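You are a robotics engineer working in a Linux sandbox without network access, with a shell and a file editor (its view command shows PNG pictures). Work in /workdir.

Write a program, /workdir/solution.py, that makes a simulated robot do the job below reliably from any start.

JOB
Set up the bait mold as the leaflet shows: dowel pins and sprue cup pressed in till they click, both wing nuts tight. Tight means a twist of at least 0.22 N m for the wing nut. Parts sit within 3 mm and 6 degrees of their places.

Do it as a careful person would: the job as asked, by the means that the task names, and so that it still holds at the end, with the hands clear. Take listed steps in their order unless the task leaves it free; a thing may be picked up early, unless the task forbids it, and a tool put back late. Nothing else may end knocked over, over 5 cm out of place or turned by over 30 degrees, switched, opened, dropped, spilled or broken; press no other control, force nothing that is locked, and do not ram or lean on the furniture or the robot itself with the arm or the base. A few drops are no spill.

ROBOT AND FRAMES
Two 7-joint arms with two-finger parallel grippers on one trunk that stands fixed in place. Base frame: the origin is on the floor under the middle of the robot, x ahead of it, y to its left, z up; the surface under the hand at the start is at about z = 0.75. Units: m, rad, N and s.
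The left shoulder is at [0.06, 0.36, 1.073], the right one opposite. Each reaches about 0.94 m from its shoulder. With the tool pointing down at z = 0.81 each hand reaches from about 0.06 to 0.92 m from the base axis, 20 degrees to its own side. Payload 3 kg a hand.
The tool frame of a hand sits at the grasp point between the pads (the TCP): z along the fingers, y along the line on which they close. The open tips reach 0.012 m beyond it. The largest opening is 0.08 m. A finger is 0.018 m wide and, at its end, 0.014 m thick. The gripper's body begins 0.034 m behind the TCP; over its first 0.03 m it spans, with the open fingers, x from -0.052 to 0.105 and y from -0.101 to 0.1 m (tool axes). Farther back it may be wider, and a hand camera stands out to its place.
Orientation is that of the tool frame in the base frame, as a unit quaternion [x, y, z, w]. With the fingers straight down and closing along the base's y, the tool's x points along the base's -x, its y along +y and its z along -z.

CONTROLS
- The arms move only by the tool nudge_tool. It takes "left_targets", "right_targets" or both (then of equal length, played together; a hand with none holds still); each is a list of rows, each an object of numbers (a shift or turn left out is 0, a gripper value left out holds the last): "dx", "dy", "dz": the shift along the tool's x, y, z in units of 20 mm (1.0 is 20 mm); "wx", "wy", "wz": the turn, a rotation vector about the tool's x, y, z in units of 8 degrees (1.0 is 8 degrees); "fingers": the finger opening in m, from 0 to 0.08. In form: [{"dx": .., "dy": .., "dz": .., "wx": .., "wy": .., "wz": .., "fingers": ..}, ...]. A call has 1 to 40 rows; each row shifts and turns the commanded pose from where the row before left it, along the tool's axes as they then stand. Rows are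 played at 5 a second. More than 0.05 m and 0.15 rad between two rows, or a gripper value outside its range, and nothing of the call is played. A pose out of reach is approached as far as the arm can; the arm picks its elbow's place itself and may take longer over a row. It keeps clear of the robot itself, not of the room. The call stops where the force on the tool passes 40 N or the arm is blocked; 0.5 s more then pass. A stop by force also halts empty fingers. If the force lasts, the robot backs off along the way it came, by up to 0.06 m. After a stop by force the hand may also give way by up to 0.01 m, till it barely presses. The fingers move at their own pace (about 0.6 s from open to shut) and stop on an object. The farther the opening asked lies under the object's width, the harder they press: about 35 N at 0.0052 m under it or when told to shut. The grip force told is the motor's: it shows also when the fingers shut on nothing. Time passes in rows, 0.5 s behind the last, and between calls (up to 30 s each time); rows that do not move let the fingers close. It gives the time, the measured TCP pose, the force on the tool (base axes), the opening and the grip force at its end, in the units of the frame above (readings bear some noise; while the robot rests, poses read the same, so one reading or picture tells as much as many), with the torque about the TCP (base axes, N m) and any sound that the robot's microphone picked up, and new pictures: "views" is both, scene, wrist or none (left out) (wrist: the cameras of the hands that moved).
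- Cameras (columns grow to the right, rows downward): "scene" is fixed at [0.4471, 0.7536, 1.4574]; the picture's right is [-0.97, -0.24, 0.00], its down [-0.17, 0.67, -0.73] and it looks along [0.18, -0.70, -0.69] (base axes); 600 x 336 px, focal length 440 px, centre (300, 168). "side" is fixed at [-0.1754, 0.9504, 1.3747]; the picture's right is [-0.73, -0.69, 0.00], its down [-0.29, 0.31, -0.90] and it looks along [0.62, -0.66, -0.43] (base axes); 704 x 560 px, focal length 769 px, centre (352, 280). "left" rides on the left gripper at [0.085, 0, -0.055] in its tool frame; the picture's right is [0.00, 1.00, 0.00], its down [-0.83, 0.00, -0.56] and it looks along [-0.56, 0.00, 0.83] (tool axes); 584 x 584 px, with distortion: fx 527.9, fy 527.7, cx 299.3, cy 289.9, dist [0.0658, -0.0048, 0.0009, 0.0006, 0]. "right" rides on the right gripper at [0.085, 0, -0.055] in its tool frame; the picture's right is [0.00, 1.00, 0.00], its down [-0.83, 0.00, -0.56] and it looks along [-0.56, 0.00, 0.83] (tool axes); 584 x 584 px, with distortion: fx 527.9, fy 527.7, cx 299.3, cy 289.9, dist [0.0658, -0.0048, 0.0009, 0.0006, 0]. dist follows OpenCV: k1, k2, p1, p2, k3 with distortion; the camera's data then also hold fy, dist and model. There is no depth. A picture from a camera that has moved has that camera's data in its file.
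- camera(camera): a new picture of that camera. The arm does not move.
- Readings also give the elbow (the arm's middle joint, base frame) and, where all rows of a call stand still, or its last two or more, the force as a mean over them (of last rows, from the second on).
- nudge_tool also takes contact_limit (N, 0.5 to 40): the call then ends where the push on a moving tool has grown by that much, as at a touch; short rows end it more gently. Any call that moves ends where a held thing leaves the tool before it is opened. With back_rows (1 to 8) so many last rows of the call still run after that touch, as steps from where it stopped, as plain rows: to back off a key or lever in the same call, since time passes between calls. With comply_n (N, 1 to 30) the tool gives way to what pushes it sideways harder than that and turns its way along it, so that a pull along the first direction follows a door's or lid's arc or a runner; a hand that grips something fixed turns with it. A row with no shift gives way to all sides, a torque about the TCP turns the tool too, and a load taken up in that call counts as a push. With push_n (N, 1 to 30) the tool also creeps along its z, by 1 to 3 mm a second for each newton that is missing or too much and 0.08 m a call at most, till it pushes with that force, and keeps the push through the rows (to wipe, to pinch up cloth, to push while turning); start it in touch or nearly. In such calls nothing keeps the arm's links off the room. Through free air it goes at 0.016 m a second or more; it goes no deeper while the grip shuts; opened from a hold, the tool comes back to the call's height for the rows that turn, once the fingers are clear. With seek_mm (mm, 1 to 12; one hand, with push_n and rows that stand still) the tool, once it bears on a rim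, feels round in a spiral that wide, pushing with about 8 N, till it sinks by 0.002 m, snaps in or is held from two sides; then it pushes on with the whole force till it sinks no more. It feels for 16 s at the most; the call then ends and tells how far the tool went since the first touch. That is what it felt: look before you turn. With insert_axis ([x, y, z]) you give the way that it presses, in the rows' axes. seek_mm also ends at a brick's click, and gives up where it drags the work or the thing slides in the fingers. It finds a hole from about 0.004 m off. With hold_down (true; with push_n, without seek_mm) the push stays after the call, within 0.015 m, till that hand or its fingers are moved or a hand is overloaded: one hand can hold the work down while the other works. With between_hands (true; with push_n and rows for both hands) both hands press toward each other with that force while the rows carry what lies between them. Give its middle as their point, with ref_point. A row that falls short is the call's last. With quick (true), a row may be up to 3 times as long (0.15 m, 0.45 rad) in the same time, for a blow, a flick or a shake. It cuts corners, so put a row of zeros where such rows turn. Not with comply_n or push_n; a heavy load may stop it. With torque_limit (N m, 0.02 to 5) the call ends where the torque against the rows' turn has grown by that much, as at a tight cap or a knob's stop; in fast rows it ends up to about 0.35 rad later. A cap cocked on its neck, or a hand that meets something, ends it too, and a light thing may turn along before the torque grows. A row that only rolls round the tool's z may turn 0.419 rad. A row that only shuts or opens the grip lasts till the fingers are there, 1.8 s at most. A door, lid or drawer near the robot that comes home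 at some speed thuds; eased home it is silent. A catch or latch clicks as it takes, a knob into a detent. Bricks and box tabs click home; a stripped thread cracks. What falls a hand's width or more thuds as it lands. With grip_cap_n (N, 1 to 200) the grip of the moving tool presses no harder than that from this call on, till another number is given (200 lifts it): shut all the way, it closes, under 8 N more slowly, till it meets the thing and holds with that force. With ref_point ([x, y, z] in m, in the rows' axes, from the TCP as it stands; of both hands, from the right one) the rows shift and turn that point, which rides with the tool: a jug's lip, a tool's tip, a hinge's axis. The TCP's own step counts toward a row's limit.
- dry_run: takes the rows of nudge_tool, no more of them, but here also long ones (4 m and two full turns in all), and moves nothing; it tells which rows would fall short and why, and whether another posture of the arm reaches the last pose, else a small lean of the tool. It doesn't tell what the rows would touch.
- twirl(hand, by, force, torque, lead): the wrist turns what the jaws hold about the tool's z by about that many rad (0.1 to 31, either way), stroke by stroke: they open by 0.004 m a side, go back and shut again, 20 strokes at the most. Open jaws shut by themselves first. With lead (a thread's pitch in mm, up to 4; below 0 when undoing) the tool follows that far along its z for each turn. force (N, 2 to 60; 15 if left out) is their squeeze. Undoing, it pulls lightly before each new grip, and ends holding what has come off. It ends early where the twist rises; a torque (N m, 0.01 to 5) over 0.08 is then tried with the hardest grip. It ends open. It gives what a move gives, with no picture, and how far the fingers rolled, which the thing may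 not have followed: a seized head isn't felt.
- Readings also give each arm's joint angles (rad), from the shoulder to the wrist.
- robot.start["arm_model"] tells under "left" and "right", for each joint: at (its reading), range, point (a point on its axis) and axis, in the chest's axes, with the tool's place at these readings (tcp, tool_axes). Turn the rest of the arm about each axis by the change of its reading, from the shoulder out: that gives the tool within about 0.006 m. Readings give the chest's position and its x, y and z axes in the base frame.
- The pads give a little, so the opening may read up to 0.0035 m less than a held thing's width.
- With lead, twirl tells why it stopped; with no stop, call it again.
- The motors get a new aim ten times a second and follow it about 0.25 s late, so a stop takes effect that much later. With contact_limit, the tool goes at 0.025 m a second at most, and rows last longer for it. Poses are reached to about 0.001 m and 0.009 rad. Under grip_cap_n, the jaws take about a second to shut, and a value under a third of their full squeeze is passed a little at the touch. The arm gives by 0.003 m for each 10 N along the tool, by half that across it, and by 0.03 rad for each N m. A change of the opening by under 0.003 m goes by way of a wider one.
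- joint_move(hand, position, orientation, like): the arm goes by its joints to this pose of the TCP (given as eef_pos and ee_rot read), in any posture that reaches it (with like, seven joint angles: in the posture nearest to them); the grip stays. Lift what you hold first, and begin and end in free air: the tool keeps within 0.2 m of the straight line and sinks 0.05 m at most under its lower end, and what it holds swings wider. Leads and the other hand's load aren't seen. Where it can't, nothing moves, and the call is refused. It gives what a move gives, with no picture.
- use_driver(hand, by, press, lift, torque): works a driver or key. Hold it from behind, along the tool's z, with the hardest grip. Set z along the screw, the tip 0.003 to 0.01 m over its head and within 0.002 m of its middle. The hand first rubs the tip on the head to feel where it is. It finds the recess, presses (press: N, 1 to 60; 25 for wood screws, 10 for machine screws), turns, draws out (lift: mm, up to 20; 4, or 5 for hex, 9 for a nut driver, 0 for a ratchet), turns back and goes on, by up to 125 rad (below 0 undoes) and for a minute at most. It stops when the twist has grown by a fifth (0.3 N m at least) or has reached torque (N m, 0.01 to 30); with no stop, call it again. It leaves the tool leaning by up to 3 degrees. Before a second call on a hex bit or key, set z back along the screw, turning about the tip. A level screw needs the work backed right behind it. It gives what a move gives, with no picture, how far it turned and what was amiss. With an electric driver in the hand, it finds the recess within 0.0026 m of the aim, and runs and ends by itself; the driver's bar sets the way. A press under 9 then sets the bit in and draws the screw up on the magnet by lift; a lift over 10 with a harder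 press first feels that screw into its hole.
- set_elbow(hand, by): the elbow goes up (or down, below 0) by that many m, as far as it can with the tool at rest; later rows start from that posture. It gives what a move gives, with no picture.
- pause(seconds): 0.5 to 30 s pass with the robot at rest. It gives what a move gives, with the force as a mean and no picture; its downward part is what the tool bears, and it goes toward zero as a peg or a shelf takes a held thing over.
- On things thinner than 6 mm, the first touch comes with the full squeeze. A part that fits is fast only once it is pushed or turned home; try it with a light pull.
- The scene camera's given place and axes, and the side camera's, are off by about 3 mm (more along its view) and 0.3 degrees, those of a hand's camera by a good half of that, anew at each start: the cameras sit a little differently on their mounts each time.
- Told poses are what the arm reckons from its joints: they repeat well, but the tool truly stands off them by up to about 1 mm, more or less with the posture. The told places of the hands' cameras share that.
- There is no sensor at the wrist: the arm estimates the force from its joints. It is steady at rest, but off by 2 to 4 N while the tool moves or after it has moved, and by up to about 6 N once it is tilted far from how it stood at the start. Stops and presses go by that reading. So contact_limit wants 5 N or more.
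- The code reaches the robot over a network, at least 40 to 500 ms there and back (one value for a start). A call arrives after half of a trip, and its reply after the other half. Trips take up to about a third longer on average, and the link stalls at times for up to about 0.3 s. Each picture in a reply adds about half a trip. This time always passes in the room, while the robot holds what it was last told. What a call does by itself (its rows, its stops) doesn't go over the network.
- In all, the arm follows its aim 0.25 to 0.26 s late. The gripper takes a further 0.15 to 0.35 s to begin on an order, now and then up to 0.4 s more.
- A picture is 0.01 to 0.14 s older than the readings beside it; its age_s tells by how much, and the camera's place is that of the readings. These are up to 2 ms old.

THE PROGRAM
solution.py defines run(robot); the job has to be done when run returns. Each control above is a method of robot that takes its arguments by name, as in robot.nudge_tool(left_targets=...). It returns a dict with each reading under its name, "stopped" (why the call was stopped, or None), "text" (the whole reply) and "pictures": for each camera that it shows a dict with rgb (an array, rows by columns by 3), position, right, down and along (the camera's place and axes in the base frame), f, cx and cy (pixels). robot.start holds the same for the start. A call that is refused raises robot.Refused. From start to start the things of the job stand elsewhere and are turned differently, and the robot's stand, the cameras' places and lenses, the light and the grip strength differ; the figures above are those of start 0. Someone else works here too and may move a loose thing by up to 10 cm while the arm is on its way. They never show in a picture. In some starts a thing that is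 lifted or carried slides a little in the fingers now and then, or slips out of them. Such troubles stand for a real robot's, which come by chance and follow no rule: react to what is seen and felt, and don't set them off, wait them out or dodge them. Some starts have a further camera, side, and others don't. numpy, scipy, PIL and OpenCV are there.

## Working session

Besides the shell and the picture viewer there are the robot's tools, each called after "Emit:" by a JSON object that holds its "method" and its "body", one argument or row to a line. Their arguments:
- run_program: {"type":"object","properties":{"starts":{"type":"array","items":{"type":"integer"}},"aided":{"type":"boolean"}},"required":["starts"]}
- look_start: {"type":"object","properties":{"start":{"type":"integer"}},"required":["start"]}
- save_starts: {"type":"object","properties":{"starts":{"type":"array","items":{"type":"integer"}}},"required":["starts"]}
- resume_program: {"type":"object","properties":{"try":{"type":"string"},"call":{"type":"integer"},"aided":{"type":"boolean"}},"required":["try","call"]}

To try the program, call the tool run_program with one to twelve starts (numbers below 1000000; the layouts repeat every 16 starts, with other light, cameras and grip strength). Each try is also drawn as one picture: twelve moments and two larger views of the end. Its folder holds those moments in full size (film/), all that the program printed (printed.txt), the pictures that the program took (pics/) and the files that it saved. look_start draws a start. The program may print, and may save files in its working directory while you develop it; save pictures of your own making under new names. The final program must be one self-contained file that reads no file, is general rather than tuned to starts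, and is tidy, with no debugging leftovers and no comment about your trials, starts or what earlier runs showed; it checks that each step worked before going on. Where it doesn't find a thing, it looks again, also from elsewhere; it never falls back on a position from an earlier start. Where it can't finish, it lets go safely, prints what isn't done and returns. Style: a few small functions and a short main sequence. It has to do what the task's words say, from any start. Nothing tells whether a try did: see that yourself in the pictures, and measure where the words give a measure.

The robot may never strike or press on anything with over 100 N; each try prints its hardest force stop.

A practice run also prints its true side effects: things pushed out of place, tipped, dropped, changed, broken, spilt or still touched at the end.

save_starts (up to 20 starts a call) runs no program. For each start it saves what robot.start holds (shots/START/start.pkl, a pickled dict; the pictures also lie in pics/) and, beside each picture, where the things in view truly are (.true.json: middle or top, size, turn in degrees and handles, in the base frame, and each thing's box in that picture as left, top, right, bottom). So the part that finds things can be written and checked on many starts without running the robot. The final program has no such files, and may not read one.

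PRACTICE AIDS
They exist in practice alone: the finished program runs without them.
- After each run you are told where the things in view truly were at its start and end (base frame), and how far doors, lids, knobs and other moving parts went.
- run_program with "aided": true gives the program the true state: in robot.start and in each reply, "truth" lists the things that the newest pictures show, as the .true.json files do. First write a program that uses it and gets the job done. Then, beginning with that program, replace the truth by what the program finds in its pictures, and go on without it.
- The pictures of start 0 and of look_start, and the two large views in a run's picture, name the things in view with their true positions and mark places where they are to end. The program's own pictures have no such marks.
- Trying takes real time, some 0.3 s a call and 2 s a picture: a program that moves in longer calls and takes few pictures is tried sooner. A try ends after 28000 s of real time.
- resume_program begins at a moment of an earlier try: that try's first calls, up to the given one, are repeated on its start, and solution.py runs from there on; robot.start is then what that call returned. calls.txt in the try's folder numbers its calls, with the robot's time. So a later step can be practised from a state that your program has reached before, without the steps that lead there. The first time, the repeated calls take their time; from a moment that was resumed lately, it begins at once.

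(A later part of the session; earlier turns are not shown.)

View /workdir/runs/025_start110/film.png

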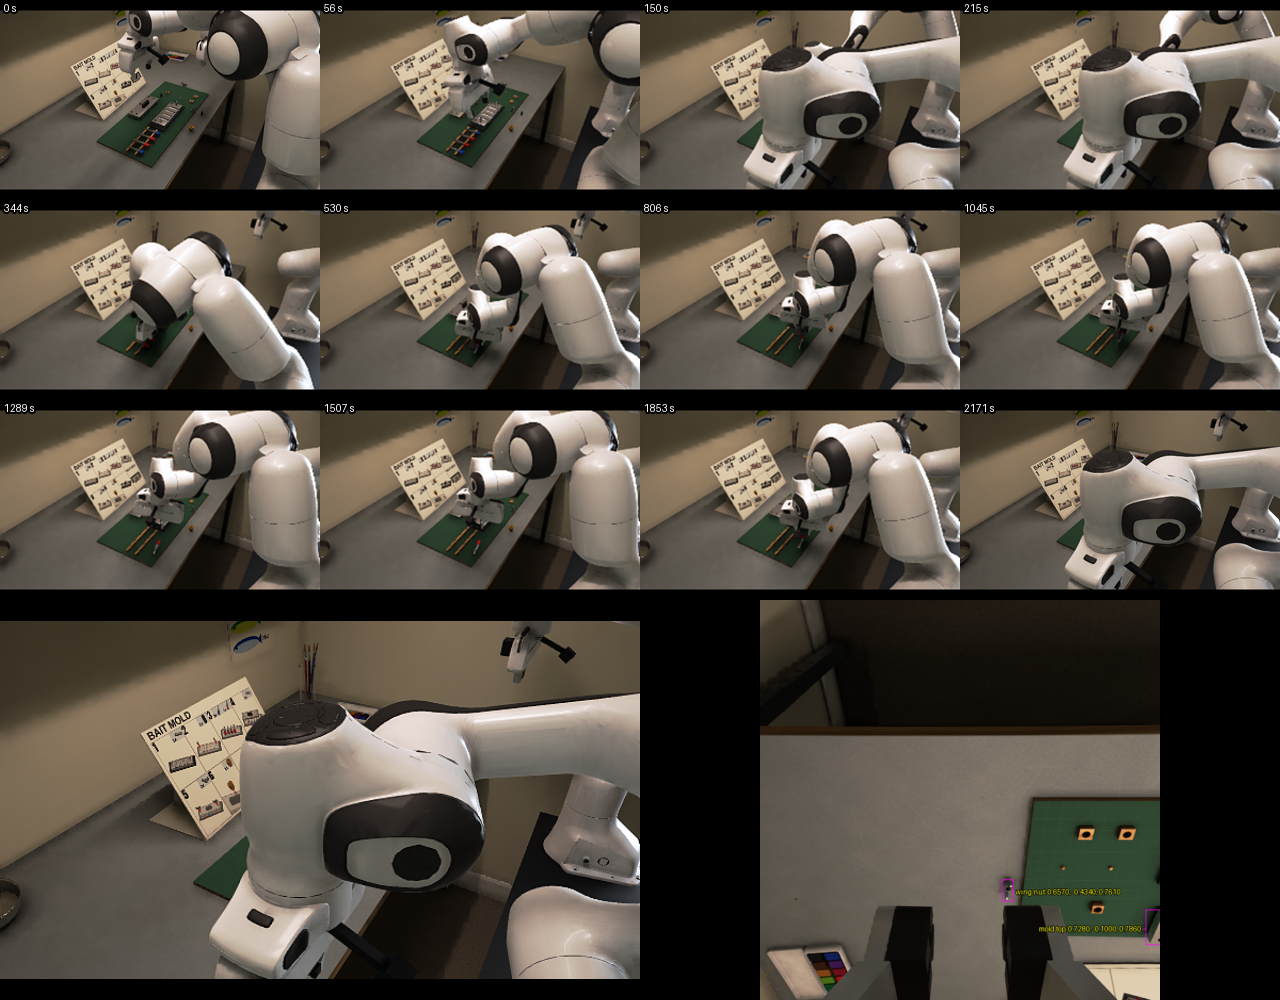

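```bash
cd /workdir && cat dev/p2.py dev/p2b.py
```

```text
# ---------------------------------------------------------------- seeing

class View:
    """A picture without distortion. An arm's picture follows that arm's calibration."""

    def __init__(self, picture, arm=None):
        self.arm = arm
        self.focal = np.array([picture["f"], picture.get("fy", picture["f"])])
        self.centre = np.array([picture["cx"], picture["cy"]])
        self.told = shift(*1000 * np.array(picture["position"]))
        axes = np.transpose([picture["right"], picture["down"], picture["along"]])
        self.told[:3, :3] = Rotation.from_matrix(axes).as_matrix()
        matrix = np.vstack([np.c_[np.diag(self.focal), self.centre], [0, 0, 1]])
        dist = np.array(picture.get("dist", np.zeros(5)), float)
        rgb = picture["rgb"].astype(np.float32)
        self.rgb = cv2.GaussianBlur(cv2.undistort(rgb, matrix, dist), (0, 0), 0.7)
        whole = (cv2.undistort(np.ones(rgb.shape[:2], np.float32), matrix, dist) > 0.99).astype(np.uint8)
        self.clear = cv2.erode(whole, np.ones((7, 7)), borderValue=0)
        self.edges = self.edge_field()

    def edge_field(self):
        """Per pixel, how surely an edge runs there (0 to 1), as a vector at twice its normal's angle."""
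        fine, coarse = (cv2.GaussianBlur(self.rgb, (0, 0), width) for width in (0.8, 3))
        gx, gy, cx, cy = (cv2.Sobel(image, -1, i, 1 - i) / 8 for image in (fine, coarse) for i in (1, 0))
        xx, yy, xy = (gx * gx).sum(2), (gy * gy).sum(2), (gx * gy).sum(2)
        grain = GRAIN * np.percentile(xx + yy, 25) + (TEXTURE * (fine.sum(2) + 30)) ** 2
        crisp = np.clip(3 - 3.2 * (gx * cx + gy * cy).sum(2) / (xx + yy + 1e-6), 0, 1)  # shadows are soft
        return np.dstack([xx - yy, 2 * xy]) * (crisp / (xx + yy + grain))[..., None]

    @property
    def pose(self):
        return shift(z=self.arm.sag) @ self.told @ self.arm.mount if self.arm else self.told

    def project(self, points, shifts=None):
        """The points' pixels; with shifts, one set of them for each."""
        pose = self.pose
        seen = np.moveaxis((points - place(pose)) @ pose[:3, :3], -1, 0)
        if shifts is not None:
            seen = [along + offsets[:, None] for along, offsets in zip(seen, (shifts @ pose[:3, :3]).T)]
        depth = np.maximum(seen[2], 5)
        return np.stack([seen[i] / depth * self.focal[i] + self.centre[i] for i in (0, 1)], -1)

    def zoom(self, point):
        """Pixels for each mm at a point."""
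        return self.focal[0] / norm(point - place(self.pose))

    def sample(self, image, pixels):
        flat = pixels.reshape(len(pixels), -1, 2).astype(np.float32)
        return cv2.remap(image, flat, None, cv2.INTER_LINEAR).reshape(pixels.shape[:-1] + image.shape[2:])

    def shows(self, points):
        return self.sample(self.clear, self.project(points)) > 0

    def cover(self, shape, pose, margin=3):
        """A picture that is 1 where the shape shows, or within the margin of it."""
        covered = np.zeros_like(self.clear)
        for solid in shape.solids:
            cv2.fillConvexPoly(covered, cv2.convexHull(self.project(moved(pose, solid)).astype(np.int32)), 1)
        return cv2.dilate(covered, np.ones((2 * margin + 1,) * 2))

    def trace(self, shape, pose, margin=4):
        """A picture that is 1 along the shape's edges."""
        traced = np.zeros_like(self.clear)
        points, runs = shape.outline(moved(inv(pose), place(self.pose)))
        ends = self.project(moved(pose, np.stack([points - runs / 2, points + runs / 2], 1)))
        return cv2.polylines(traced, list(ends.astype(np.int32)), False, 1, 2 * margin + 1)

    def outline(self, shape, pose, most=400):
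        """The shape's edge in this picture: its points, their pixels, normals and lengths in pixels."""
        points, runs = shape.outline(moved(inv(pose), place(self.pose)))
        every = len(points) // most + 1
        points, runs = moved(pose, points[::every]), runs[::every] @ pose[:3, :3].T
        pixels = self.project(points)
        runs = self.project(points + runs / 2) - self.project(points - runs / 2)
        lengths = norm(runs, axis=1) + 1e-9
        return points, pixels, runs[:, ::-1] * [1, -1] / lengths[:, None], lengths * every

    def without(self, covered):
        """This view with the covered pixels left out."""
        view = copy.copy(self)
        view.clear = self.clear * (covered == 0)
        return view

    @functools.lru_cache(12)
    def blurred(self, width):
        field = cv2.GaussianBlur(self.edges * self.clear[..., None], (0, 0), width) * max(1, width / 2)
        return np.dstack([field, self.clear]).astype(np.float32, copy=False)

    def agreement(self, pixels, normals, lengths, width=1.5):
        """For each set of pixels, how much edge with these normals lies at or near them."""
        weights = np.c_[doubled(normals), np.full(len(normals), -0.15)] * lengths[:, None]
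        return np.einsum("ijk,jk->i", self.sample(self.blurred(width), pixels), weights.astype(np.float32))

    def nearest_edges(self, pixels, normals, reach):
        """How far along each normal the picture has an edge, and how surely."""
        steps = np.arange(-reach - 1, reach + 1.1, 0.5)
        line = pixels[:, None] + steps[:, None] * normals[:, None]
        sideways = normals[:, None, ::-1] * [1, -1]
        colours = sum(self.sample(self.rgb, line + side * sideways) for side in (-1.5, 0, 1.5)) / 3
        slopes = norm(colours[:, 2:] - colours[:, :-2], axis=2)
        peaks = (slopes[:, 1:-1] > slopes[:, :-2]) & (slopes[:, 1:-1] >= slopes[:, 2:])
        sure = np.maximum((self.sample(self.edges, line[:, 2:-2]) * doubled(normals)[:, None]).sum(2), 0)
        merit = peaks * sure * slopes[:, 1:-1] ** 0.3 * np.exp(-(steps[2:-2] / reach) ** 2)
        rows, best = np.arange(len(pixels)), merit.argmax(1)
        before, peak, after = (slopes[rows, best + i] for i in range(3))
        between = 0.25 * (after - before) / np.maximum(2 * peak - before - after, 1e-6)
        return steps[best + 2] + np.clip(between, -0.25, 0.25), (peaks * sure)[rows, best]

    def misfit(self, shape, pose, reach):
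        """For each piece of the shape's edge: how far it lies off the picture's, how surely, its length,
        its normal, whether it is in sight, and how a step of the pose would move it."""
        points, pixels, normals, lengths = self.outline(shape, pose)
        slide = np.zeros(2)
        if reach > 5:
            slides = square_grid(reach, 2)
            slide = slides[self.agreement(pixels + slides[:, None], normals, lengths).argmax()]
        off, sure = self.nearest_edges(pixels + slide, normals, min(reach, 5))
        clear = self.sample(self.clear, pixels + slide)
        camera = self.pose
        depth = (points - place(camera)) @ camera[:3, 2]
        push = np.c_[normals * self.focal, -((pixels - self.centre) * normals).sum(1)] @ camera[:3, :3].T
        push /= np.maximum(depth, 5)[:, None]
        rate = np.c_[push, np.radians(np.cross(points - place(pose), push))]
        return off + normals @ slide, sure * clear, lengths, normals, clear, rate


GRAIN, TEXTURE = 10, 0.008


def square_grid(reach, step):
    steps = step * np.arange(-(reach // step), reach // step + 1)
    return np.stack(np.meshgrid(steps, steps), -1).reshape(-1, 2)


def doubled(normals):
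    return np.c_[normals[:, 0] ** 2 - normals[:, 1] ** 2, 2 * normals[:, 0] * normals[:, 1]]


def step_map(pose, origin):
    """The matrix that turns a step in a pose's own axes into one about an origin, in base axes."""
    axes = pose[:3, :3]
    lever = np.radians(np.cross(axes.T, origin - place(pose)).T)
    return np.block([[axes, lever], [np.zeros((3, 3)), axes]])


# merit: the length of edge, in pixels, that the pictures bear out beyond chance and in all directions
# share: the part of the edge in sight that they bear out
Match = collections.namedtuple("Match", "pose merit share")


def fit(shape, start, views, slack, reaches=(6, 4, 2.5, 2), axes=np.eye(4), sway=0.4, unseen=0.07, calibrate=None):
    """The pose at which the shape's edges best lie on the pictures' edges.

    slack tells how far the start may be off along and about the given axes, and sway how far each
    camera may be off its told place. unseen is the merit lost for each pixel of edge that is out of
    sight. With calibrate (an arm), that arm's camera mount is fitted too.
    """
    count = len(views)
    sways = np.outer(np.broadcast_to(sway, count), [1, 1, 1, 0.2, 0.2, 0.2])
    stiffness = np.r_[slack, 1.7, 1.7, 1.7, 0.2, 0.2, 0.2, sways.ravel()] ** -2.0
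    frame, state = np.kron(np.eye(2), axes[:3, :3]), np.zeros(12 + 6 * count)
    pose = start
    for reach in reaches:
        found = [view.misfit(shape, stepped(pose, own), reach) for view, own in zip(views, state[12:].reshape(-1, 6))]
        off, sure, lengths, normals, clear, rate = (np.concatenate(column) for column in zip(*found))
        owner = np.repeat(np.arange(count), [len(each[0]) for each in found])
        rates = np.zeros((len(off), len(state)))
        for i, view in enumerate(views):
            mount = -step_map(view.pose, place(pose)) * bool(calibrate)
            rates[owner == i] = rate[owner == i] @ np.c_[frame, mount, np.kron(np.eye(count)[i], np.eye(6))]
        step, spread = np.zeros(len(state)), 0.25 * min(reach, 5)
        for width in np.geomspace(reach, spread, 5):
            weights = sure * np.minimum(lengths, 12) / 8 / (1 + ((off - rates @ step) / width) ** 2)
            pull = rates.T * weights / spread ** 2
            step = np.linalg.solve(pull @ rates + np.diag(stiffness), pull @ off - stiffness * state)
        state += step
        pose = stepped(start, frame @ state[:6])
        if calibrate:
            calibrate.mount = stepped(np.eye(4), state[6:12])
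    borne = sure * np.exp(-((off - rates @ step) / 1.2) ** 2)
    evidence = np.where(clear, lengths * (borne - 0.2), -unseen * np.minimum(lengths, 3))
    weak, strong = np.linalg.eigvalsh([(normals.T * evidence * (owner == i)) @ normals for i in range(count)]).T
    merit = 2 * np.where(weak > 0, np.sqrt(abs(weak * strong)), weak).sum()
    return Match(pose, merit, borne @ lengths / max(clear @ lengths, 1))


class Relief:
    """The height of whatever stands at each spot around the mold."""
    CELL, CELLS = 2, (480, 620)

    def __init__(self, mold, level=TABLE_LEVEL):
        self.origin = place(mold)[:2] - [380, 620]
        self.front = place(mold)[0] - 195  # nothing is looked for beyond the table's front edge
        self.heights = np.full(self.CELLS, place(mold)[2] + level, np.float32)

    def cells(self, points):
        return np.clip(np.rint((points[..., :2] - self.origin) / self.CELL).astype(int), 0, np.subtract(self.CELLS, 1))

    def spots(self):
        return np.moveaxis(np.indices(self.CELLS), 0, -1) * self.CELL + self.origin

    def at(self, points):
        cells = self.cells(points)
        return self.heights[cells[..., 0], cells[..., 1]]

    def plus(self, things):
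        relief = copy.copy(self)
        relief.heights = self.heights.copy()
        for shape, pose in things:
            back = inv(pose)
            for solid, planes in zip(shape.solids, shape.planes):
                cells = self.cells(moved(pose, solid))
                window = tuple(slice(low, high + 1) for low, high in zip(cells.min(0), cells.max(0)))
                spots = np.moveaxis(np.mgrid[window], 0, -1) * self.CELL + self.origin
                enter, leave = crossing(planes, moved(back, np.insert(spots, 2, 2000, -1)), -back[:3, 2])
                relief.heights[window] = np.maximum(relief.heights[window], np.where(enter < leave, 2000 - enter, 0))
        return relief

    def widened(self, margin):
        relief = copy.copy(self)
        disc = cv2.getStructuringElement(cv2.MORPH_ELLIPSE, (2 * round(margin / self.CELL) + 1,) * 2)
        relief.heights = cv2.dilate(self.heights, disc)
        return relief


def scan(shape, turns, spots, views, ground, blur):
    """For each turn of the shape, where among the spots (x, y) it best rests on the ground; best first."""
    found = []
    for turned in turns:
        low = moved(turned, shape.points[::len(shape.points) // 150 + 1])
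        low = low[low[:, 2] < low[:, 2].min() + 11]
        places = np.c_[spots, (ground.at(spots[:, None] + low[:, :2]) - low[:, 2]).max(1)]
        middle = places.mean(0)
        scores = np.zeros(len(spots))
        for view in views:
            points, _, normals, lengths = view.outline(shape, shift(*middle) @ turned, most=60)
            width = 1.25 ** round(np.log(np.clip(blur * view.zoom(middle), 1.2, 12)) / np.log(1.25))
            scores += view.agreement(view.project(points, places - middle), normals, lengths, width)
        found.append((scores.max(), shift(*places[scores.argmax()]) @ turned))
    return sorted(found, key=lambda each: -each[0])


# ---------------------------------------------------------------- the parts and their seats

def headings(step, span, *rests):
    return [turn(z=heading) @ rest for rest in rests or [np.eye(4)] for heading in range(0, span, step)]


# pose: the tool's, in the part's frame; gap: between the fingers; cost: how much less it is liked
# aside: how far from the middle of the pads, along the tool's x, they touch the part
Grip = collections.namedtuple("Grip", "pose gap cost aside")


def grips(point, spins, gap, depth, cost=0, corners=False):
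    """Ways to pinch a part at a point: with the pads' middle, that far beyond the TCP, or with their corners."""
    pads = [(0, depth, 0)] + [(x, 9.8, 6) for x in (-6.8, 6.8) if corners]
    return [Grip(shift(*point) @ turn(z=spin) @ turn(y=pitch) @ shift(-x, 0, -z), gap, cost + extra, x)
            for spin in spins for pitch in range(0, 360, 5) for x, z, extra in pads]


class Kind:
    """A sort of part: how it can lie, be searched for, be held, and be turned in its seat."""

    def __init__(self, name, shape, rests, holds, spins, topples=1, step=2.5, slack=(4, 4, 0.3, 0.7, 0.7, 10),
                 colour=None):
        self.name, self.shape, self.rests, self.holds, self.spins = name, shape, rests, holds, spins
        self.topples = topples  # the lean from which it no longer stands up by itself
        self.step, self.slack, self.colour = step, slack, colour
        self.skin = shape.skin(2 * step)


ALL_ROUND = range(0, 360, 15)
END_OVER_END = [np.eye(4), turn(x=180)]
LYING_NUT = [turn(x=98) @ turn(z=11), turn(x=98) @ turn(z=-11), turn(x=116), turn(x=137), turn(x=65)]
DOWEL_PIN = Kind("dowel pin", PIN, [np.eye(4)] + headings(15, 180, turn(x=90)),
                 [grip for z in (8, -8) for grip in grips((0, 0, z), ALL_ROUND, 8.5, 7.5, corners=True)],
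                 headings(15, 360, *END_OVER_END), topples=13)
WING_NUT = Kind("wing nut", NUT, headings(15, 180) + headings(20, 360, *LYING_NUT),
                [grip for off in (0, -11, 11)
                 for grip in grips((0, 0, 7), (2.5 * off, 180 + 2.5 * off), 14.3, 8, abs(off) / 3)
                 + grips((0, 0, 12), (90 + off, 270 + off), 38, 4.5, 2 + abs(off) / 3, corners=True)],
                headings(15, 360), topples=36)
SPRUE_CUP = Kind("sprue cup", CUP, END_OVER_END + headings(20, 360, turn(x=85)),
                 grips((0, 0, 22), ALL_ROUND, 21.7, 5, corners=True), headings(15, 360), topples=15)
ROD_GRIPS = grips((-2.5, 0, 0), (180,), 13.6, 6.5) + grips((-2.5, 0, 0), (0,), 13.6, 6.5, 15)
RED_ROD = Kind("thick core rod", THICK_ROD, headings(5, 360), ROD_GRIPS, [np.eye(4)], colour=0)
BLUE_ROD = Kind("thin core rod", THIN_ROD, headings(5, 360), ROD_GRIPS, [np.eye(4)], colour=2)
MOLD_TOP = Kind("mold top", TOP, headings(6, 360),
                grips((-8, 0, 26), (90, 270), 13.9, 3) + grips((-8, 0, 26), (0, 180), 51.8, 3, 6), [np.eye(4)],
                step=6, slack=(6, 6, 3, 4, 4, 5))

Part = collections.namedtuple("Part", "kind pose")

# spot: of the part's origin in the mold's frame, once it is home
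# loose: how much higher it is let go; entry: how much higher than that it begins to go in
Seat = collections.namedtuple("Seat", "name kind spot loose entry")
SEATS = [Seat("right dowel pin", DOWEL_PIN, (*DOWELS[0], -0.5), 5, 8),
         Seat("left dowel pin", DOWEL_PIN, (*DOWELS[1], -0.5), 5, 8),
         Seat("right thin core rod", BLUE_ROD, (-48.7, -17, 0), 0, 7),
         Seat("left thin core rod", BLUE_ROD, (-48.7, 17, 0), 0, 7),
         Seat("right thick core rod", RED_ROD, (-48.7, -51, 0), 0, 8),
         Seat("left thick core rod", RED_ROD, (-48.7, 51, 0), 0, 8),
         Seat("mold top", MOLD_TOP, (0, 0, 0), 0, 26),
         Seat("right wing nut", WING_NUT, (*STUDS[0], 14), 7.5, 4.5),
         Seat("left wing nut", WING_NUT, (*STUDS[1], 14), 7.5, 4.5),
         Seat("sprue cup", SPRUE_CUP, (*SPRUE, 4), 3, 7)]


# ---------------------------------------------------------------- finding things

def tint(rgb, channel):
    """How much one colour channel stands out from the other two."""
    rest = np.delete(rgb, channel, -1).max(-1)
    return (rgb[..., channel] - rest) / (rgb[..., channel] + rest + 30)


def best(matches):
    return max(matches, key=lambda match: match.merit)


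def board_in(views):
    """Roughly where the green work board lies, as the pose of the mold on it."""
    spots = np.moveaxis(np.mgrid[250:1150:5, -750:750:5, 760:761], 0, -1)[:, :, 0]
    green = sum(tint(view.sample(view.rgb, view.project(spots)), 1) > 0.06 for view in views) > 0
    crowd = cv2.GaussianBlur(cv2.blur(green * 1.0, (124, 58), borderType=cv2.BORDER_CONSTANT), (0, 0), 4)
    return shift(*spots[np.unravel_index(crowd.argmax(), crowd.shape)] + [-45, 0, 26.3])


def mold_in(views, near, shape=MOLD):
    """The best match of the mold, or of its top on it, within a hand's length of a pose."""
    ground = Relief(near, shape.corners[:, 2].min())
    found = [scan(shape, headings(4, 180), place(near)[:2] + tile + square_grid(40, 5), views, ground, 3.5)[0]
             for tile in square_grid(80, 80)]
    return best(fit(shape, pose @ flip, views, (10, 10, 3, 0.5, 0.5, 4), (12, 6, 4, 2.5))
                for _, pose in sorted(found, key=lambda each: -each[0])[:4] for flip in headings(180, 360))


def leaflet_in(views, board):
    """The best match of the leaflet that stands behind the work board."""
    turns = [turn(z=heading) for heading in range(-30, 31, 3)]
    found = [scan(LEAFLET, turns, moved(board, (x, y, 0))[:2] + square_grid(40, 8), views, Relief(board), 5)[0]
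             for x in (240, 320) for y in range(-240, 241, 80)]
    return fit(LEAFLET, max(found, key=lambda each: each[0])[1], views, (20, 20, 1, 0.2, 0.2, 5), (12, 8, 5, 3), sway=1)


def clues(colour, views, ground):
    """The spots where the pictures show a colour, or edges that run in several directions."""
    spots = ground.spots()
    points = np.dstack([spots, ground.heights + (13 if colour is None else 7)])
    total, seen = np.zeros((2, *ground.CELLS))
    for view in views:
        if colour is None:
            strength = norm(view.edges, axis=2, keepdims=True)
            signs = np.dstack([strength, view.edges]) * strength ** 2
        else:
            signs = np.dstack([tint(view.rgb, colour) > 0.28, 0 * view.edges]).astype(np.float32)
        signs = view.sample(cv2.GaussianBlur(signs * view.clear[..., None], (0, 0), 1.5), view.project(points))
        signs = cv2.GaussianBlur(signs, (0, 0), 3)
        total += signs[..., 0] - norm(signs[..., 1:], axis=2)
        seen += cv2.GaussianBlur(view.shows(points) * 1.0, (0, 0), 3)
    mean = total / (seen + 0.5)
    peaks = (mean == cv2.dilate(mean, np.ones((9, 9)))) & (mean > 0.012) & (spots[..., 0] > ground.front)
    return spots[peaks][np.argsort(-mean[peaks])[:36]]


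def views_of(spot, views, ground):
    around = np.insert(spot + square_grid(15, 5), 2, ground.at(spot) + 9, 1)
    return [view for view in views if view.shows(around).mean() > 0.2]


def refine(kind, pose, views, slack=None, unseen=0.07):
    reach = 1.6 * kind.step * max(view.zoom(place(pose)) for view in views)
    return fit(kind.shape, pose, views, slack or kind.slack, (reach, 5, 4, 3, 2, 2), sway=0.5, unseen=unseen)


def examine(kind, spot, views, ground, tries=3):
    """The best match of a kind of part that rests near a spot."""
    found = scan(kind.shape, kind.rests, spot + square_grid(7 * kind.step, kind.step), views, ground, 0.4 * kind.step)
    return best(refine(kind, pose, views) for _, pose in found[:tries])


def clearly_better(match, rival):
    return rival if rival.merit > 1.3 * max(match.merit, 0) + 20 else match


def second_thoughts(kind, match, earlier, views, ground):
    """The match, or a better one: the part points the other way, leans on something or is as it was earlier."""
    spot, starts = place(match.pose), [earlier]
    if kind is MOLD_TOP:
        match = best([match, refine(kind, match.pose @ turn(z=180), views)])
    elif np.ptp(ground.at(moved(match.pose, kind.skin)[:, None, :2] + square_grid(4, 4))) > 2:
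        turned = shift(*-spot) @ match.pose
        leans = [turn(*lean) @ turn(z=heading) @ turned for lean in square_grid(24, 12) for heading in (-12, 0, 12)]
        starts += [pose for _, pose in scan(kind.shape, leans, spot[:2] + square_grid(7.5, 1.5), views, ground, 1)[:5]]
    return clearly_better(match, best(refine(kind, pose, views, (4, 4, 1.5, 3, 3, 10)) for pose in starts))


def search(wanted, views, ground):
    """Finds as many as it can of the wanted kinds of part (a Counter); gives (kind, match) pairs."""
    found = []
    for kinds in ((RED_ROD,), (BLUE_ROD,), (MOLD_TOP,), (WING_NUT, SPRUE_CUP, DOWEL_PIN)):
        if not any(wanted[kind] for kind in kinds):
            continue
        spots = [(spot, views_of(spot, views, ground)) for spot in clues(kinds[0].colour, views, ground)]
        guesses = [(kind, examine(kind, spot, near, ground)) for spot, near in spots if near for kind in kinds]
        for kind, guess in sorted(guesses, key=lambda each: -each[1].merit):
            near = views_of(place(guess.pose)[:2], views, ground)
            if guess.merit < 10 or not near or sum(kind is other for other, _ in found) >= wanted[kind]:
                continue
            if refine(kind, guess.pose, near).merit > 0.5 * guess.merit:
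                found.append((kind, guess))
                views = [view.without(view.cover(kind.shape, guess.pose, int(kind.step) + 2)) for view in views]
    return found
```

```bash
cd /workdir && cat dev/p3.py dev/p4.py
```

```text
# ---------------------------------------------------------------- arms

FINGERS_DOWN = turn(y=180)
LENS = shift(85, 0, -55) @ turn(y=-34.2) @ turn(z=90)  # a hand's camera in its tool frame
ROW_UNITS = dict(dx=20, dy=20, dz=20, wx=8, wy=8, wz=8)


def raised(pose, height):
    return shift(z=height) @ pose


def heading_of(pose):
    """How far a tool is turned about the vertical from FINGERS_DOWN."""
    return np.degrees(np.arctan2(-pose[..., 1, 0] - pose[..., 0, 1], pose[..., 1, 1] - pose[..., 0, 0]))


def lean_of(pose):
    return tilt(-pose[..., :3, 2])


def rows_along(poses):
    """The rows of nudge_tool that lead from each pose to the next."""
    rows = []
    for first, second in zip(poses, poses[1:]):
        change = inv(first) @ second
        values = [*place(change), *rotation_vector(change)]
        rows.append({key: float(value / unit) for (key, unit), value in zip(ROW_UNITS.items(), values)})
    return rows


class Arm:
    """One arm: its readings, its reach and its moves."""

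    def __init__(self, robot, name):
        self.robot, self.name, self.reply = robot, name, robot.start
        self.side = 1 if name == "left" else -1
        chest_axes = np.transpose(robot.start["chest axes"])
        self.shoulder = 1000 * (robot.start["chest position"] + chest_axes @ robot.start["arm_model"][name]["point"][1])
        self.home = shift(300, 500 * self.side, 1100) @ FINGERS_DOWN
        self.mount = np.eye(4)  # how the camera truly sits, against its told place
        self.sag = 0  # how much higher this arm is than it reckons, taking the first arm as true
        self.biases = []  # of the pose readings, against the camera's told places
        self.load = None  # the held part, with its pose in the tool frame
        self.origin = None  # where that part was picked up
        self.clicks = 0
        self.view()
        self.aim = self.pose

    def reading(self, key):
        return np.array(self.reply[f"{self.name}_{key}"])

    def read_pose(self):
        pose = shift(*1000 * self.reading("eef_pos"))
        pose[:3, :3] = Rotation.from_quat(self.reading("ee_rot")).as_matrix()
        return pose

    @property
    def pose(self):
        return raised(stepped(self.read_pose(), np.mean(self.biases, 0)), self.sag)

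    @property
    def gap(self):
        return 1000 * float(self.reading("finger_gap"))

    def view(self):
        """What the camera showed at the end of the last move, apart from the fingers."""
        view = View(self.reply["pictures"][self.name], self)
        self.biases.append(step_between(self.read_pose(), view.told @ inv(LENS)))
        return view.without(view.cover(fingers(self.gap, self.gap), self.pose, 6))

    def bearing(self, point):
        return np.degrees(np.arctan2(point[..., 1] - self.shoulder[1], point[..., 0] - self.shoulder[0]))

    def easy_heading(self, point):
        """The heading at which the last joint stands in the middle of its range."""
        return self.bearing(point) - 45 * self.side

    def roll(self, pose):
        return (heading_of(pose) - self.easy_heading(place(pose)) + 180) % 360 - 180

    def stretch(self, pose):
        """The distance from the shoulder to the wrist."""
        along = pose[..., :3, 2]
        flange = place(pose) - 207 * along - self.shoulder
        across = flange - (flange * along).sum(-1, keepdims=True) * along
        return norm(flange - 88 * across / norm(across, axis=-1, keepdims=True), axis=-1)

    def strain(self, pose):
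        """How awkward a pose is; infinite where it is out of reach."""
        stretch, roll = self.stretch(pose), abs(self.roll(pose))
        reaching = np.maximum(stretch - 620, 0) / 25 + np.maximum(stretch - 690, 0) / 3
        return np.where((stretch < 714) & (roll < 150), lean_of(pose) / 5 + (roll / 110) ** 4 + reaching, np.inf)

    def viewpoint(self, target, distance, heading=0, pitch=0):
        """A pose from which the camera faces the target, leaning outward as far as the reach asks."""
        for lean in range(0, 45, 5):
            bearing = self.bearing(target)
            lens = turn(z=bearing) @ turn(y=-lean) @ turn(z=heading - bearing) @ turn(y=180 - pitch) @ LENS
            pose = shift(*(target - place(lens))) @ lens @ shift(z=-distance) @ inv(LENS)
            if self.stretch(pose) < 695 and self.strain(pose) < np.inf:
                return pose
        return None

    def coordinates(self, pose):
        """A pose's place, its lean as a rotation vector (x, y) and its heading within the last joint's range."""
        axis = np.array([pose[1, 2], -pose[0, 2]])
        lean = axis / max(norm(axis), 1e-9) * lean_of(pose)
        return np.r_[place(pose), lean, self.easy_heading(place(pose)) + self.roll(pose)]

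    def path(self, stops, step=40, swing=8):
        """Poses a row apart through the given ones."""
        poses = [stops[0]]
        for first, second in zip(stops, stops[1:]):
            a, b = self.coordinates(first), self.coordinates(second)
            distance, lean, roll = (norm(each) for each in np.split(b - a, [3, 5]))
            count = int(max(distance / step, np.hypot(lean, roll + 0.3 * lean) / swing)) + 1
            poses += [shift(*at[:3]) @ turn(*at[3:5]) @ turn(z=at[5]) @ FINGERS_DOWN
                      for at in np.linspace(a, b, count + 1)[1:]]
        return poses

    def could_go(self, *stops):
        rows = rows_along(self.path([self.aim, *stops], 200, 50))
        try:
            return "fall short" not in self.robot.dry_run(**{f"{self.name}_targets": rows})["text"]
        except self.robot.Refused:
            return False

    def play(self, rows, **options):
        """Plays rows; tells whether they ran to their end."""
        for begin in range(0, len(rows), 40):
            given = {key: value for key, value in options.items() if key != "views" or begin + 40 >= len(rows)}
            self.reply = self.robot.nudge_tool(**{f"{self.name}_targets": rows[begin:begin + 40]}, **given)
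            self.clicks += any(sound in self.reply.get("heard", "") for sound in ("snap", "click"))
            if self.reply["stopped"]:
                self.aim = self.pose
                break
        if self.load and (self.gap < 3 or "left the tool" in str(self.reply["stopped"])):
            raise Trouble(f"the {self.load.kind.name} slipped out of the fingers")
        return not self.reply["stopped"]

    def go(self, *stops, opening=None, step=40, swing=8, rest=0, **options):
        rows = rows_along(self.path([self.aim, *stops], step, swing)) + [{}] * rest
        if opening is not None:
            rows[0]["fingers"] = opening / 1000
        self.aim = stops[-1]
        return self.play(rows, **options)

    def take_place(self):
        """Counts further moves from the place where the tool truly is."""
        self.aim = shift(*(place(self.pose) - place(self.aim))) @ self.aim

    def grip(self, opening):
        self.play([{"fingers": opening / 1000}])

    def settle(self, pose):
        """Goes to a pose close by and takes out what the arm falls short of it."""
        self.go(stepped(self.aim, step_between(self.pose, pose)), step=15)
        for _ in range(6):
            error = step_between(self.pose, pose)
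            if norm(error[:2]) < 0.35 and abs(error[2]) < 0.8 and norm(error[3:]) < 0.3:
                break
            self.go(stepped(self.aim, 0.6 * error))

    def sink(self, level, force=6, step=1.5):
        """Goes straight down to a level, unless it meets something; tells how far above it that was."""
        self.go(raised(self.aim, level - self.pose[2, 3]), step=step, contact_limit=force)
        return self.pose[2, 3] - level

    def feel_way_in(self, force=9):
        """Slides the held part round on a hole's rim till it sinks in."""
        down = -self.pose[2, :3]
        self.play([{}] * 10, push_n=force, seek_mm=3, insert_axis=down.round(3).tolist())
        self.aim = raised(self.pose, -0.4 * force)


# ---------------------------------------------------------------- the bench

def depth_in(ground, points, pose):
    """How deep the points of a body at a pose reach into the ground."""
    points = moved(pose, points)
    return (ground.at(points) - points[:, 2]).max()


def levelled(pose):
    return shift(*place(pose)) @ turn(z=np.degrees(np.arctan2(pose[1, 0], pose[0, 0])))


class Bench:
    """What is known of the things on the table, and the arms' ways among them."""

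    def __init__(self, robot):
        self.arms = [Arm(robot, "right"), Arm(robot, "left")]
        self.working = None  # the arm that is over the table
        pictures = robot.start["pictures"]
        self.board = board_in([View(pictures[name]) for name in ("scene", "side") if name in pictures])
        self.mold = self.board.copy()
        self.leaflet = []
        self.loose = []  # the parts that lie about
        self.decoys = []  # what looked like a part and was none
        self.seated = {}  # for each filled seat, its part's pose in the mold's frame
        self.done = set()  # the seats whose parts are home
        self.lost = None  # the spot where a part has just gone missing

    def fixtures(self):
        return [(MOLD, self.mold), (PLATE, self.mold), (PADS, self.board), (RACKS, self.board)] + self.leaflet

    def parts(self, *but):
        return ([(seat.kind.shape, self.mold @ pose) for seat, pose in self.seated.items()]
                + [(part.kind.shape, part.pose) for part in self.loose if all(part is not other for other in but)])

    def ground(self, *but):
        """The relief of all known things, but for some loose parts."""
        return Relief(self.board).plus([(BOARD, self.board)] + self.fixtures() + self.parts(*but))

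    def forget(self, part):
        self.loose = [other for other in self.loose if other is not part]

    def unseat(self, seat):
        """Counts a seat's part among the loose ones again."""
        self.done.discard(seat)
        self.loose.append(Part(seat.kind, self.mold @ self.seated.pop(seat)))

    def unexplained(self, view, but=None, bare_mold=True):
        """The view without the known things; with bare_mold, only the outlines of the large fixtures go."""
        margin = max(2, round(1.2 * view.focal[0] / (view.pose[2, 3] - self.board[2, 3] - TABLE_LEVEL)))
        blot = view.trace if bare_mold else view.cover
        covered = [(PADS, self.board)] + self.leaflet + self.parts(but)
        return view.without(view.trace(BOARD, self.board, margin + 1)
                            + sum(blot(*thing, margin) for thing in self.fixtures())
                            + sum(view.cover(*thing, margin) for thing in covered))

    # ------------------------------------------------ moving

    def use(self, arm):
        """Takes the other arm out of the way; with None, both."""
        for other in self.arms:
            if other is not arm and norm(place(other.aim) - place(other.home)) > 20:
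                self.follow(other, self.route(other, other.home))
        self.working = arm

    def route(self, arm, goal, opening=0):
        """The stops of a way that passes over all that is known, drawing back from the leaflet if need be."""
        ground = self.ground().widened(10)
        ground.heights = np.maximum(ground.heights, self.board[2, 3] + 2)
        points = hand_points(0, 10 * np.ceil(max(arm.gap, opening) / 10))
        if arm.load:
            points = np.vstack([points, moved(arm.load.pose, arm.load.kind.skin)])
        routes = []
        for edge in self.board[0, 3] + np.array([1000, 70, 0, -80]):
            stops = [arm.aim, *(shift(x=min(0, edge - pose[0, 3])) @ pose for pose in (arm.aim, goal)), goal]
            level = max(pose[2, 3] + depth_in(ground, points, pose) for pose in arm.path(stops, 15)) + 10
            stops = [raised(pose, max(0, level - pose[2, 3])) for pose in stops] + [goal]
            poses = np.array(arm.path([arm.aim, *stops]))
            beyond = max(arm.stretch(poses).max() - 712, abs(arm.roll(poses)).max() - 158, 0)
            routes.append((len(poses) + level / 20 + 5 * beyond, stops))
        return min(routes, key=lambda each: each[0])[1]

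    def follow(self, arm, stops, **options):
        if not arm.go(*stops, step=30 if arm.load else 40, **options):
            raise Trouble(f"the {arm.name} arm was stopped on its way")
        if norm(place(arm.pose) - place(arm.aim)) > 1.5:
            arm.take_place()

    def travel(self, arm, goal, **options):
        self.use(arm)
        self.follow(arm, self.route(arm, goal, options.get("opening", 0)), **options)

    def look(self, arm, pose, **options):
        self.travel(arm, pose, rest=2, views="wrist", **options)
        return arm.view()

    def tour(self, arm, poses):
        """Views from those of the poses that can be reached and are free."""
        ground = self.ground().widened(10)
        return [self.look(arm, pose) for pose in poses
                if pose is not None and depth_in(ground, hand_points(0, 80), pose) < -10]

    def nearest_arm(self, point):
        return min(self.arms, key=lambda arm: norm((point - arm.shoulder)[:2]) - 60 * (arm is self.working))

    # ------------------------------------------------ looking

    def find_mold(self, arm):
        """Looks for the mold from above, where it was and then around; gives the view that showed it."""
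        for offset in sorted(square_grid(200, 200), key=norm):
            near = shift(*offset) @ self.mold
            for view in self.tour(arm, [arm.viewpoint(place(near), 330, 0, -10)]):
                match = mold_in([self.mold_view(arm, view)], near, self.mold_shape())
                if match.share > 0.5 and match.merit > 300:
                    self.mold = levelled(match.pose)
                    return view
        raise Trouble("the mold is not to be found")

    def mold_shape(self):
        return TOP if any(seat.kind is MOLD_TOP for seat in self.seated) else MOLD

    def mold_view(self, arm, view):
        """The view without what hides the mold."""
        things = [thing for thing in self.parts() if thing[0] is not self.mold_shape()]
        if arm.load:
            things.append((arm.load.kind.shape, arm.pose @ arm.load.pose))
        return view.without(sum(view.cover(*thing, 4) for thing in things))

    def measure_mold(self, arm, view):
        """Takes the mold's pose from a close view; tells whether it was still near its place."""
        match = fit(self.mold_shape(), self.mold, [self.mold_view(arm, view)], (3, 3, 2, 0.15, 0.15, 1.5),
                    (20, 8, 5, 4, 3, 2.5), sway=0.02)
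        if match.share > 0.35:
            self.mold = levelled(match.pose)
        return match.share > 0.35

    def survey(self, arm, sweep=0):
        """Views of an arm's side of the table; each further sweep reaches farther and looks from elsewhere."""
        stations = [(60 * (-1) ** (i + sweep), y * (1 + sweep / 4), TABLE_LEVEL)
                    for i, y in enumerate(range(-340, 300, 105), 1) if (y > 0) == (arm.side > 0)]
        return self.tour(arm, [arm.viewpoint(moved(self.board, station), 400, -35 * arm.side * sweep, -15)
                               for station in sorted(stations, key=lambda station: -abs(station[1]))])

    def calibrate(self, arm):
        """Learns how an arm's camera sits by looking at the mold from all round; gives the wide views."""
        for _ in range(3):
            wide = [self.find_mold(arm)] + self.survey(arm)
            target = moved(self.mold, (0, 35 * arm.side, 0))
            aspects = (210, 0, 0), (170, 90, 0), (210, 180, 0), (190, 120, -25)
            close = self.tour(arm, [arm.viewpoint(target, distance, -arm.side * heading, pitch)
                                    for distance, heading, pitch in aspects])
            match = fit(MOLD, self.mold, wide + close, (10, 10, 5, 0.3, 0.3, 3), (24, 12, 6, 4, 2.5, 2, 2),
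                        sway=0.25, calibrate=arm)
            if match.share > 0.5:
                arm.sag = 0 if arm is self.arms[0] else self.board[2, 3] - match.pose[2, 3]
                self.mold = raised(levelled(match.pose), arm.sag)
                self.board[2, 3] = self.mold[2, 3]
                return wide
            arm.mount = np.eye(4)
        raise Trouble("the pictures of the mold do not agree")

    def explore(self):
        views = [view for arm in self.arms for view in self.calibrate(arm)]
        self.board = levelled(best(fit(BOARD, start, views, (10, 10, 0.02, 0.02, 0.02, 2), (24, 12, 6, 4), sway=0.7)
                                   for start in (self.mold, self.board)).pose)
        self.leaflet = [(LEAFLET, leaflet_in(views, self.board).pose)]
        self.take_stock(views)

    def take_stock(self, views, bare_mold=False):
        """Searches views for the parts that are neither seated nor known."""
        wanted = collections.Counter(seat.kind for seat in SEATS if seat not in self.seated)
        wanted.subtract(part.kind for part in self.loose)
        views = [self.unexplained(view, bare_mold=bare_mold) for view in views]
        views = [view.without(sum(view.cover(part.kind.shape, part.pose) for part in self.decoys)) for view in views]
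        self.loose += [Part(kind, match.pose) for kind, match in search(wanted, views, self.ground())]
```

```bash
cd /workdir && cat dev/p5.py
```

```text
# ---------------------------------------------------------------- choosing a grip

# goal: the part's pose where it is let go; seat: the one it goes into there, if any
Plan = collections.namedtuple("Plan", "arm part grip opening goal seat")
RELEASE = 6  # how far the fingers open to let a part go


def free_grips(part, ground):
    """The grips that fit among a part's neighbours, as (grip, opening, cost); none with the pads' raised corners."""
    reliefs = [(ground.widened(6), 18, 0), (ground.widened(2), 9, 3), (ground, 6, 12)]
    for grip in part.kind.holds:
        pose = part.pose @ grip.pose
        if lean_of(pose) < 52 and abs(pose[2, 1]) < 0.45 and grip.aside * pose[2, 0] < 0.6:
            for relief, room, cost in reliefs:
                if depth_in(relief, hand_points(grip.gap, grip.gap + room), pose) < 0:
                    yield grip, grip.gap + room, grip.cost + cost + 20 * abs(pose[2, 1])
                    break


def choose(bench, part, ground, goals, costs, whim, seat=None):
    """The easiest plan to take a part to one of the goals, or None. With whim, less easy ones have a chance."""
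    holds = list(free_grips(part, ground))
    if not holds or not goals:
        return None
    most_lean, ground = (35, ground) if seat else (66, ground.widened(4))
    tools = np.array([grip.pose for grip, _, _ in holds])
    picks, puts = part.pose @ tools, np.array(goals)[None] @ tools[:, None]
    lowest = functools.reduce(np.minimum, (puts[..., 2, :] @ [*corner, 1] for corner in WRIST.corners))
    costs = np.where((lean_of(puts) > most_lean) | (lowest < bench.board[2, 3] + BOARD_LEVEL), np.inf, costs)
    likes = np.array([cost for _, _, cost in holds]) + whim * np.random.rand(len(holds))
    totals = np.array([(likes + arm.strain(picks) + arm.strain(raised(picks, 60)))[:, None] + costs
                       + arm.strain(puts) + arm.strain(raised(puts, 60)) + 3 * (arm is not bench.working)
                       for arm in bench.arms])
    refusals = 0
    for index in np.argsort(totals, None)[:min(np.isfinite(totals).sum(), 40000)]:
        side, hold, goal = np.unravel_index(index, totals.shape)
        arm, (grip, opening, _), pick, put = bench.arms[side], holds[hold], picks[hold], puts[hold, goal]
        hand = hand_points(grip.gap, grip.gap + RELEASE)
        if np.isfinite(totals[side, hold, goal]) and depth_in(ground, hand, put) < 0:
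            bench.use(arm)
            if not arm.could_go(raised(pick, 60), pick):
                totals[side, hold] = np.inf
            elif arm.could_go(raised(pick, 60), raised(put, 60), put):
                return Plan(arm, part, grip, opening, goals[goal], seat)
            refusals += 1
            if refusals > 60:
                break
    return None


def plan_to_seat(bench, part, ground, seat, whim):
    goals = [bench.mold @ raised(shift(*seat.spot), seat.loose) @ spin for spin in seat.kind.spins]
    return choose(bench, part, ground, goals, 0, whim, seat)


def free_spots(bench, part, count=4):
    """Bare places on the work board, far from other things and from the seats, and near the mold."""
    ground = bench.ground(part).plus((seat.kind.shape, bench.mold @ shift(*seat.spot)) for seat in SEATS)
    level = bench.board[2, 3] + BOARD_LEVEL
    room = cv2.distanceTransform((abs(ground.heights - level) < 1).astype(np.uint8), cv2.DIST_L2, 5) * ground.CELL
    spots = ground.spots()
    merit = np.minimum(room, 45) - norm(spots - place(bench.mold)[:2], axis=2) / 15 - 1000 * (room < 22)
    merit[norm(spots - place(part.pose)[:2], axis=2) < 30] -= 20
    for _ in range(count):
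        spot = spots[np.unravel_index(merit.argmax(), merit.shape)]
        merit[norm(spots - spot, axis=2) < 70] = -2000
        yield np.r_[spot, level]


def lean_from_seated(kind, pose):
    return min(tilt((pose @ inv(spin))[:3, 2]) for spin in kind.spins[::24])


def resting_goals(bench, part, turns, step):
    """The poses at which a part, turned in one of these ways, has room on a free spot."""
    skin, ground = part.kind.skin, bench.ground(part).widened(6)
    turns = headings(step, 360, *(raised(turned, -moved(turned, skin)[:, 2].min()) for turned in turns))
    goals = (shift(*spot) @ turned for spot in free_spots(bench, part) for turned in turns)
    return [goal for goal in goals if depth_in(ground, skin, goal) < 1]


def least_lean(bench, part, ground):
    """How nearly upright a part could hang under a hand that points straight down."""
    return min((lean_from_seated(part.kind, FINGERS_DOWN @ inv(grip.pose)) for grip, _, _ in free_grips(part, ground)
                if min(arm.strain(part.pose @ grip.pose) for arm in bench.arms) < 14), default=180)


def plan_to_set_down(bench, part, ground, whim):
    """A plan to stand a part on a free spot or else to lay it there so that it can be stood up next."""
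    kind = part.kind
    most = np.clip(lean_from_seated(kind, part.pose) - 55, 1, kind.topples)
    turns = [turned for turned in (turn(x=x) for x in np.arange(0, 360, 2.5)) if lean_from_seated(kind, turned) <= most]
    goals = resting_goals(bench, part, turns, 15)
    plan = choose(bench, part, ground, goals, [1.5 * lean_from_seated(kind, goal) for goal in goals], whim)
    if plan or most == 1:
        return plan
    turns = [shift(*-place(part.pose)) @ part.pose] + [turn(x=x) for x in (98, -98, 125)]
    goals = resting_goals(bench, part, turns, 30)
    return choose(bench, part, ground, goals, [least_lean(bench, Part(kind, goal), ground) for goal in goals], whim)


def in_the_way(bench, plan):
    """A loose part that the hand or the carried part would touch, or None."""
    part, grip = plan.part, plan.grip
    points = np.vstack([moved(part.pose @ grip.pose, hand_points(grip.gap, plan.opening)),
                        moved(plan.goal @ grip.pose, hand_points(grip.gap, grip.gap + RELEASE)),
                        moved(plan.goal, part.kind.skin)])
    for other in bench.loose:
        relief = Relief(bench.board, -100).plus([(other.kind.shape, other.pose)]).widened(2)
        if other is not part and depth_in(relief, points, np.eye(4)) > 0:
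            return other
    return None


def plan_for(bench, part, seat, whim):
    """A plan that takes a part to its seat or at least to a better place, if need be through other loose parts."""
    grounds = bench.ground(part), bench.ground(*bench.loose)
    plans = itertools.chain((plan_to_seat(bench, part, ground, seat, whim) for ground in grounds if seat),
                            (plan_to_set_down(bench, part, ground, whim) for ground in grounds))
    for plan in filter(None, plans):
        return plan
    raise Trouble(f"there is no way to take hold of the {part.kind.name}")
```

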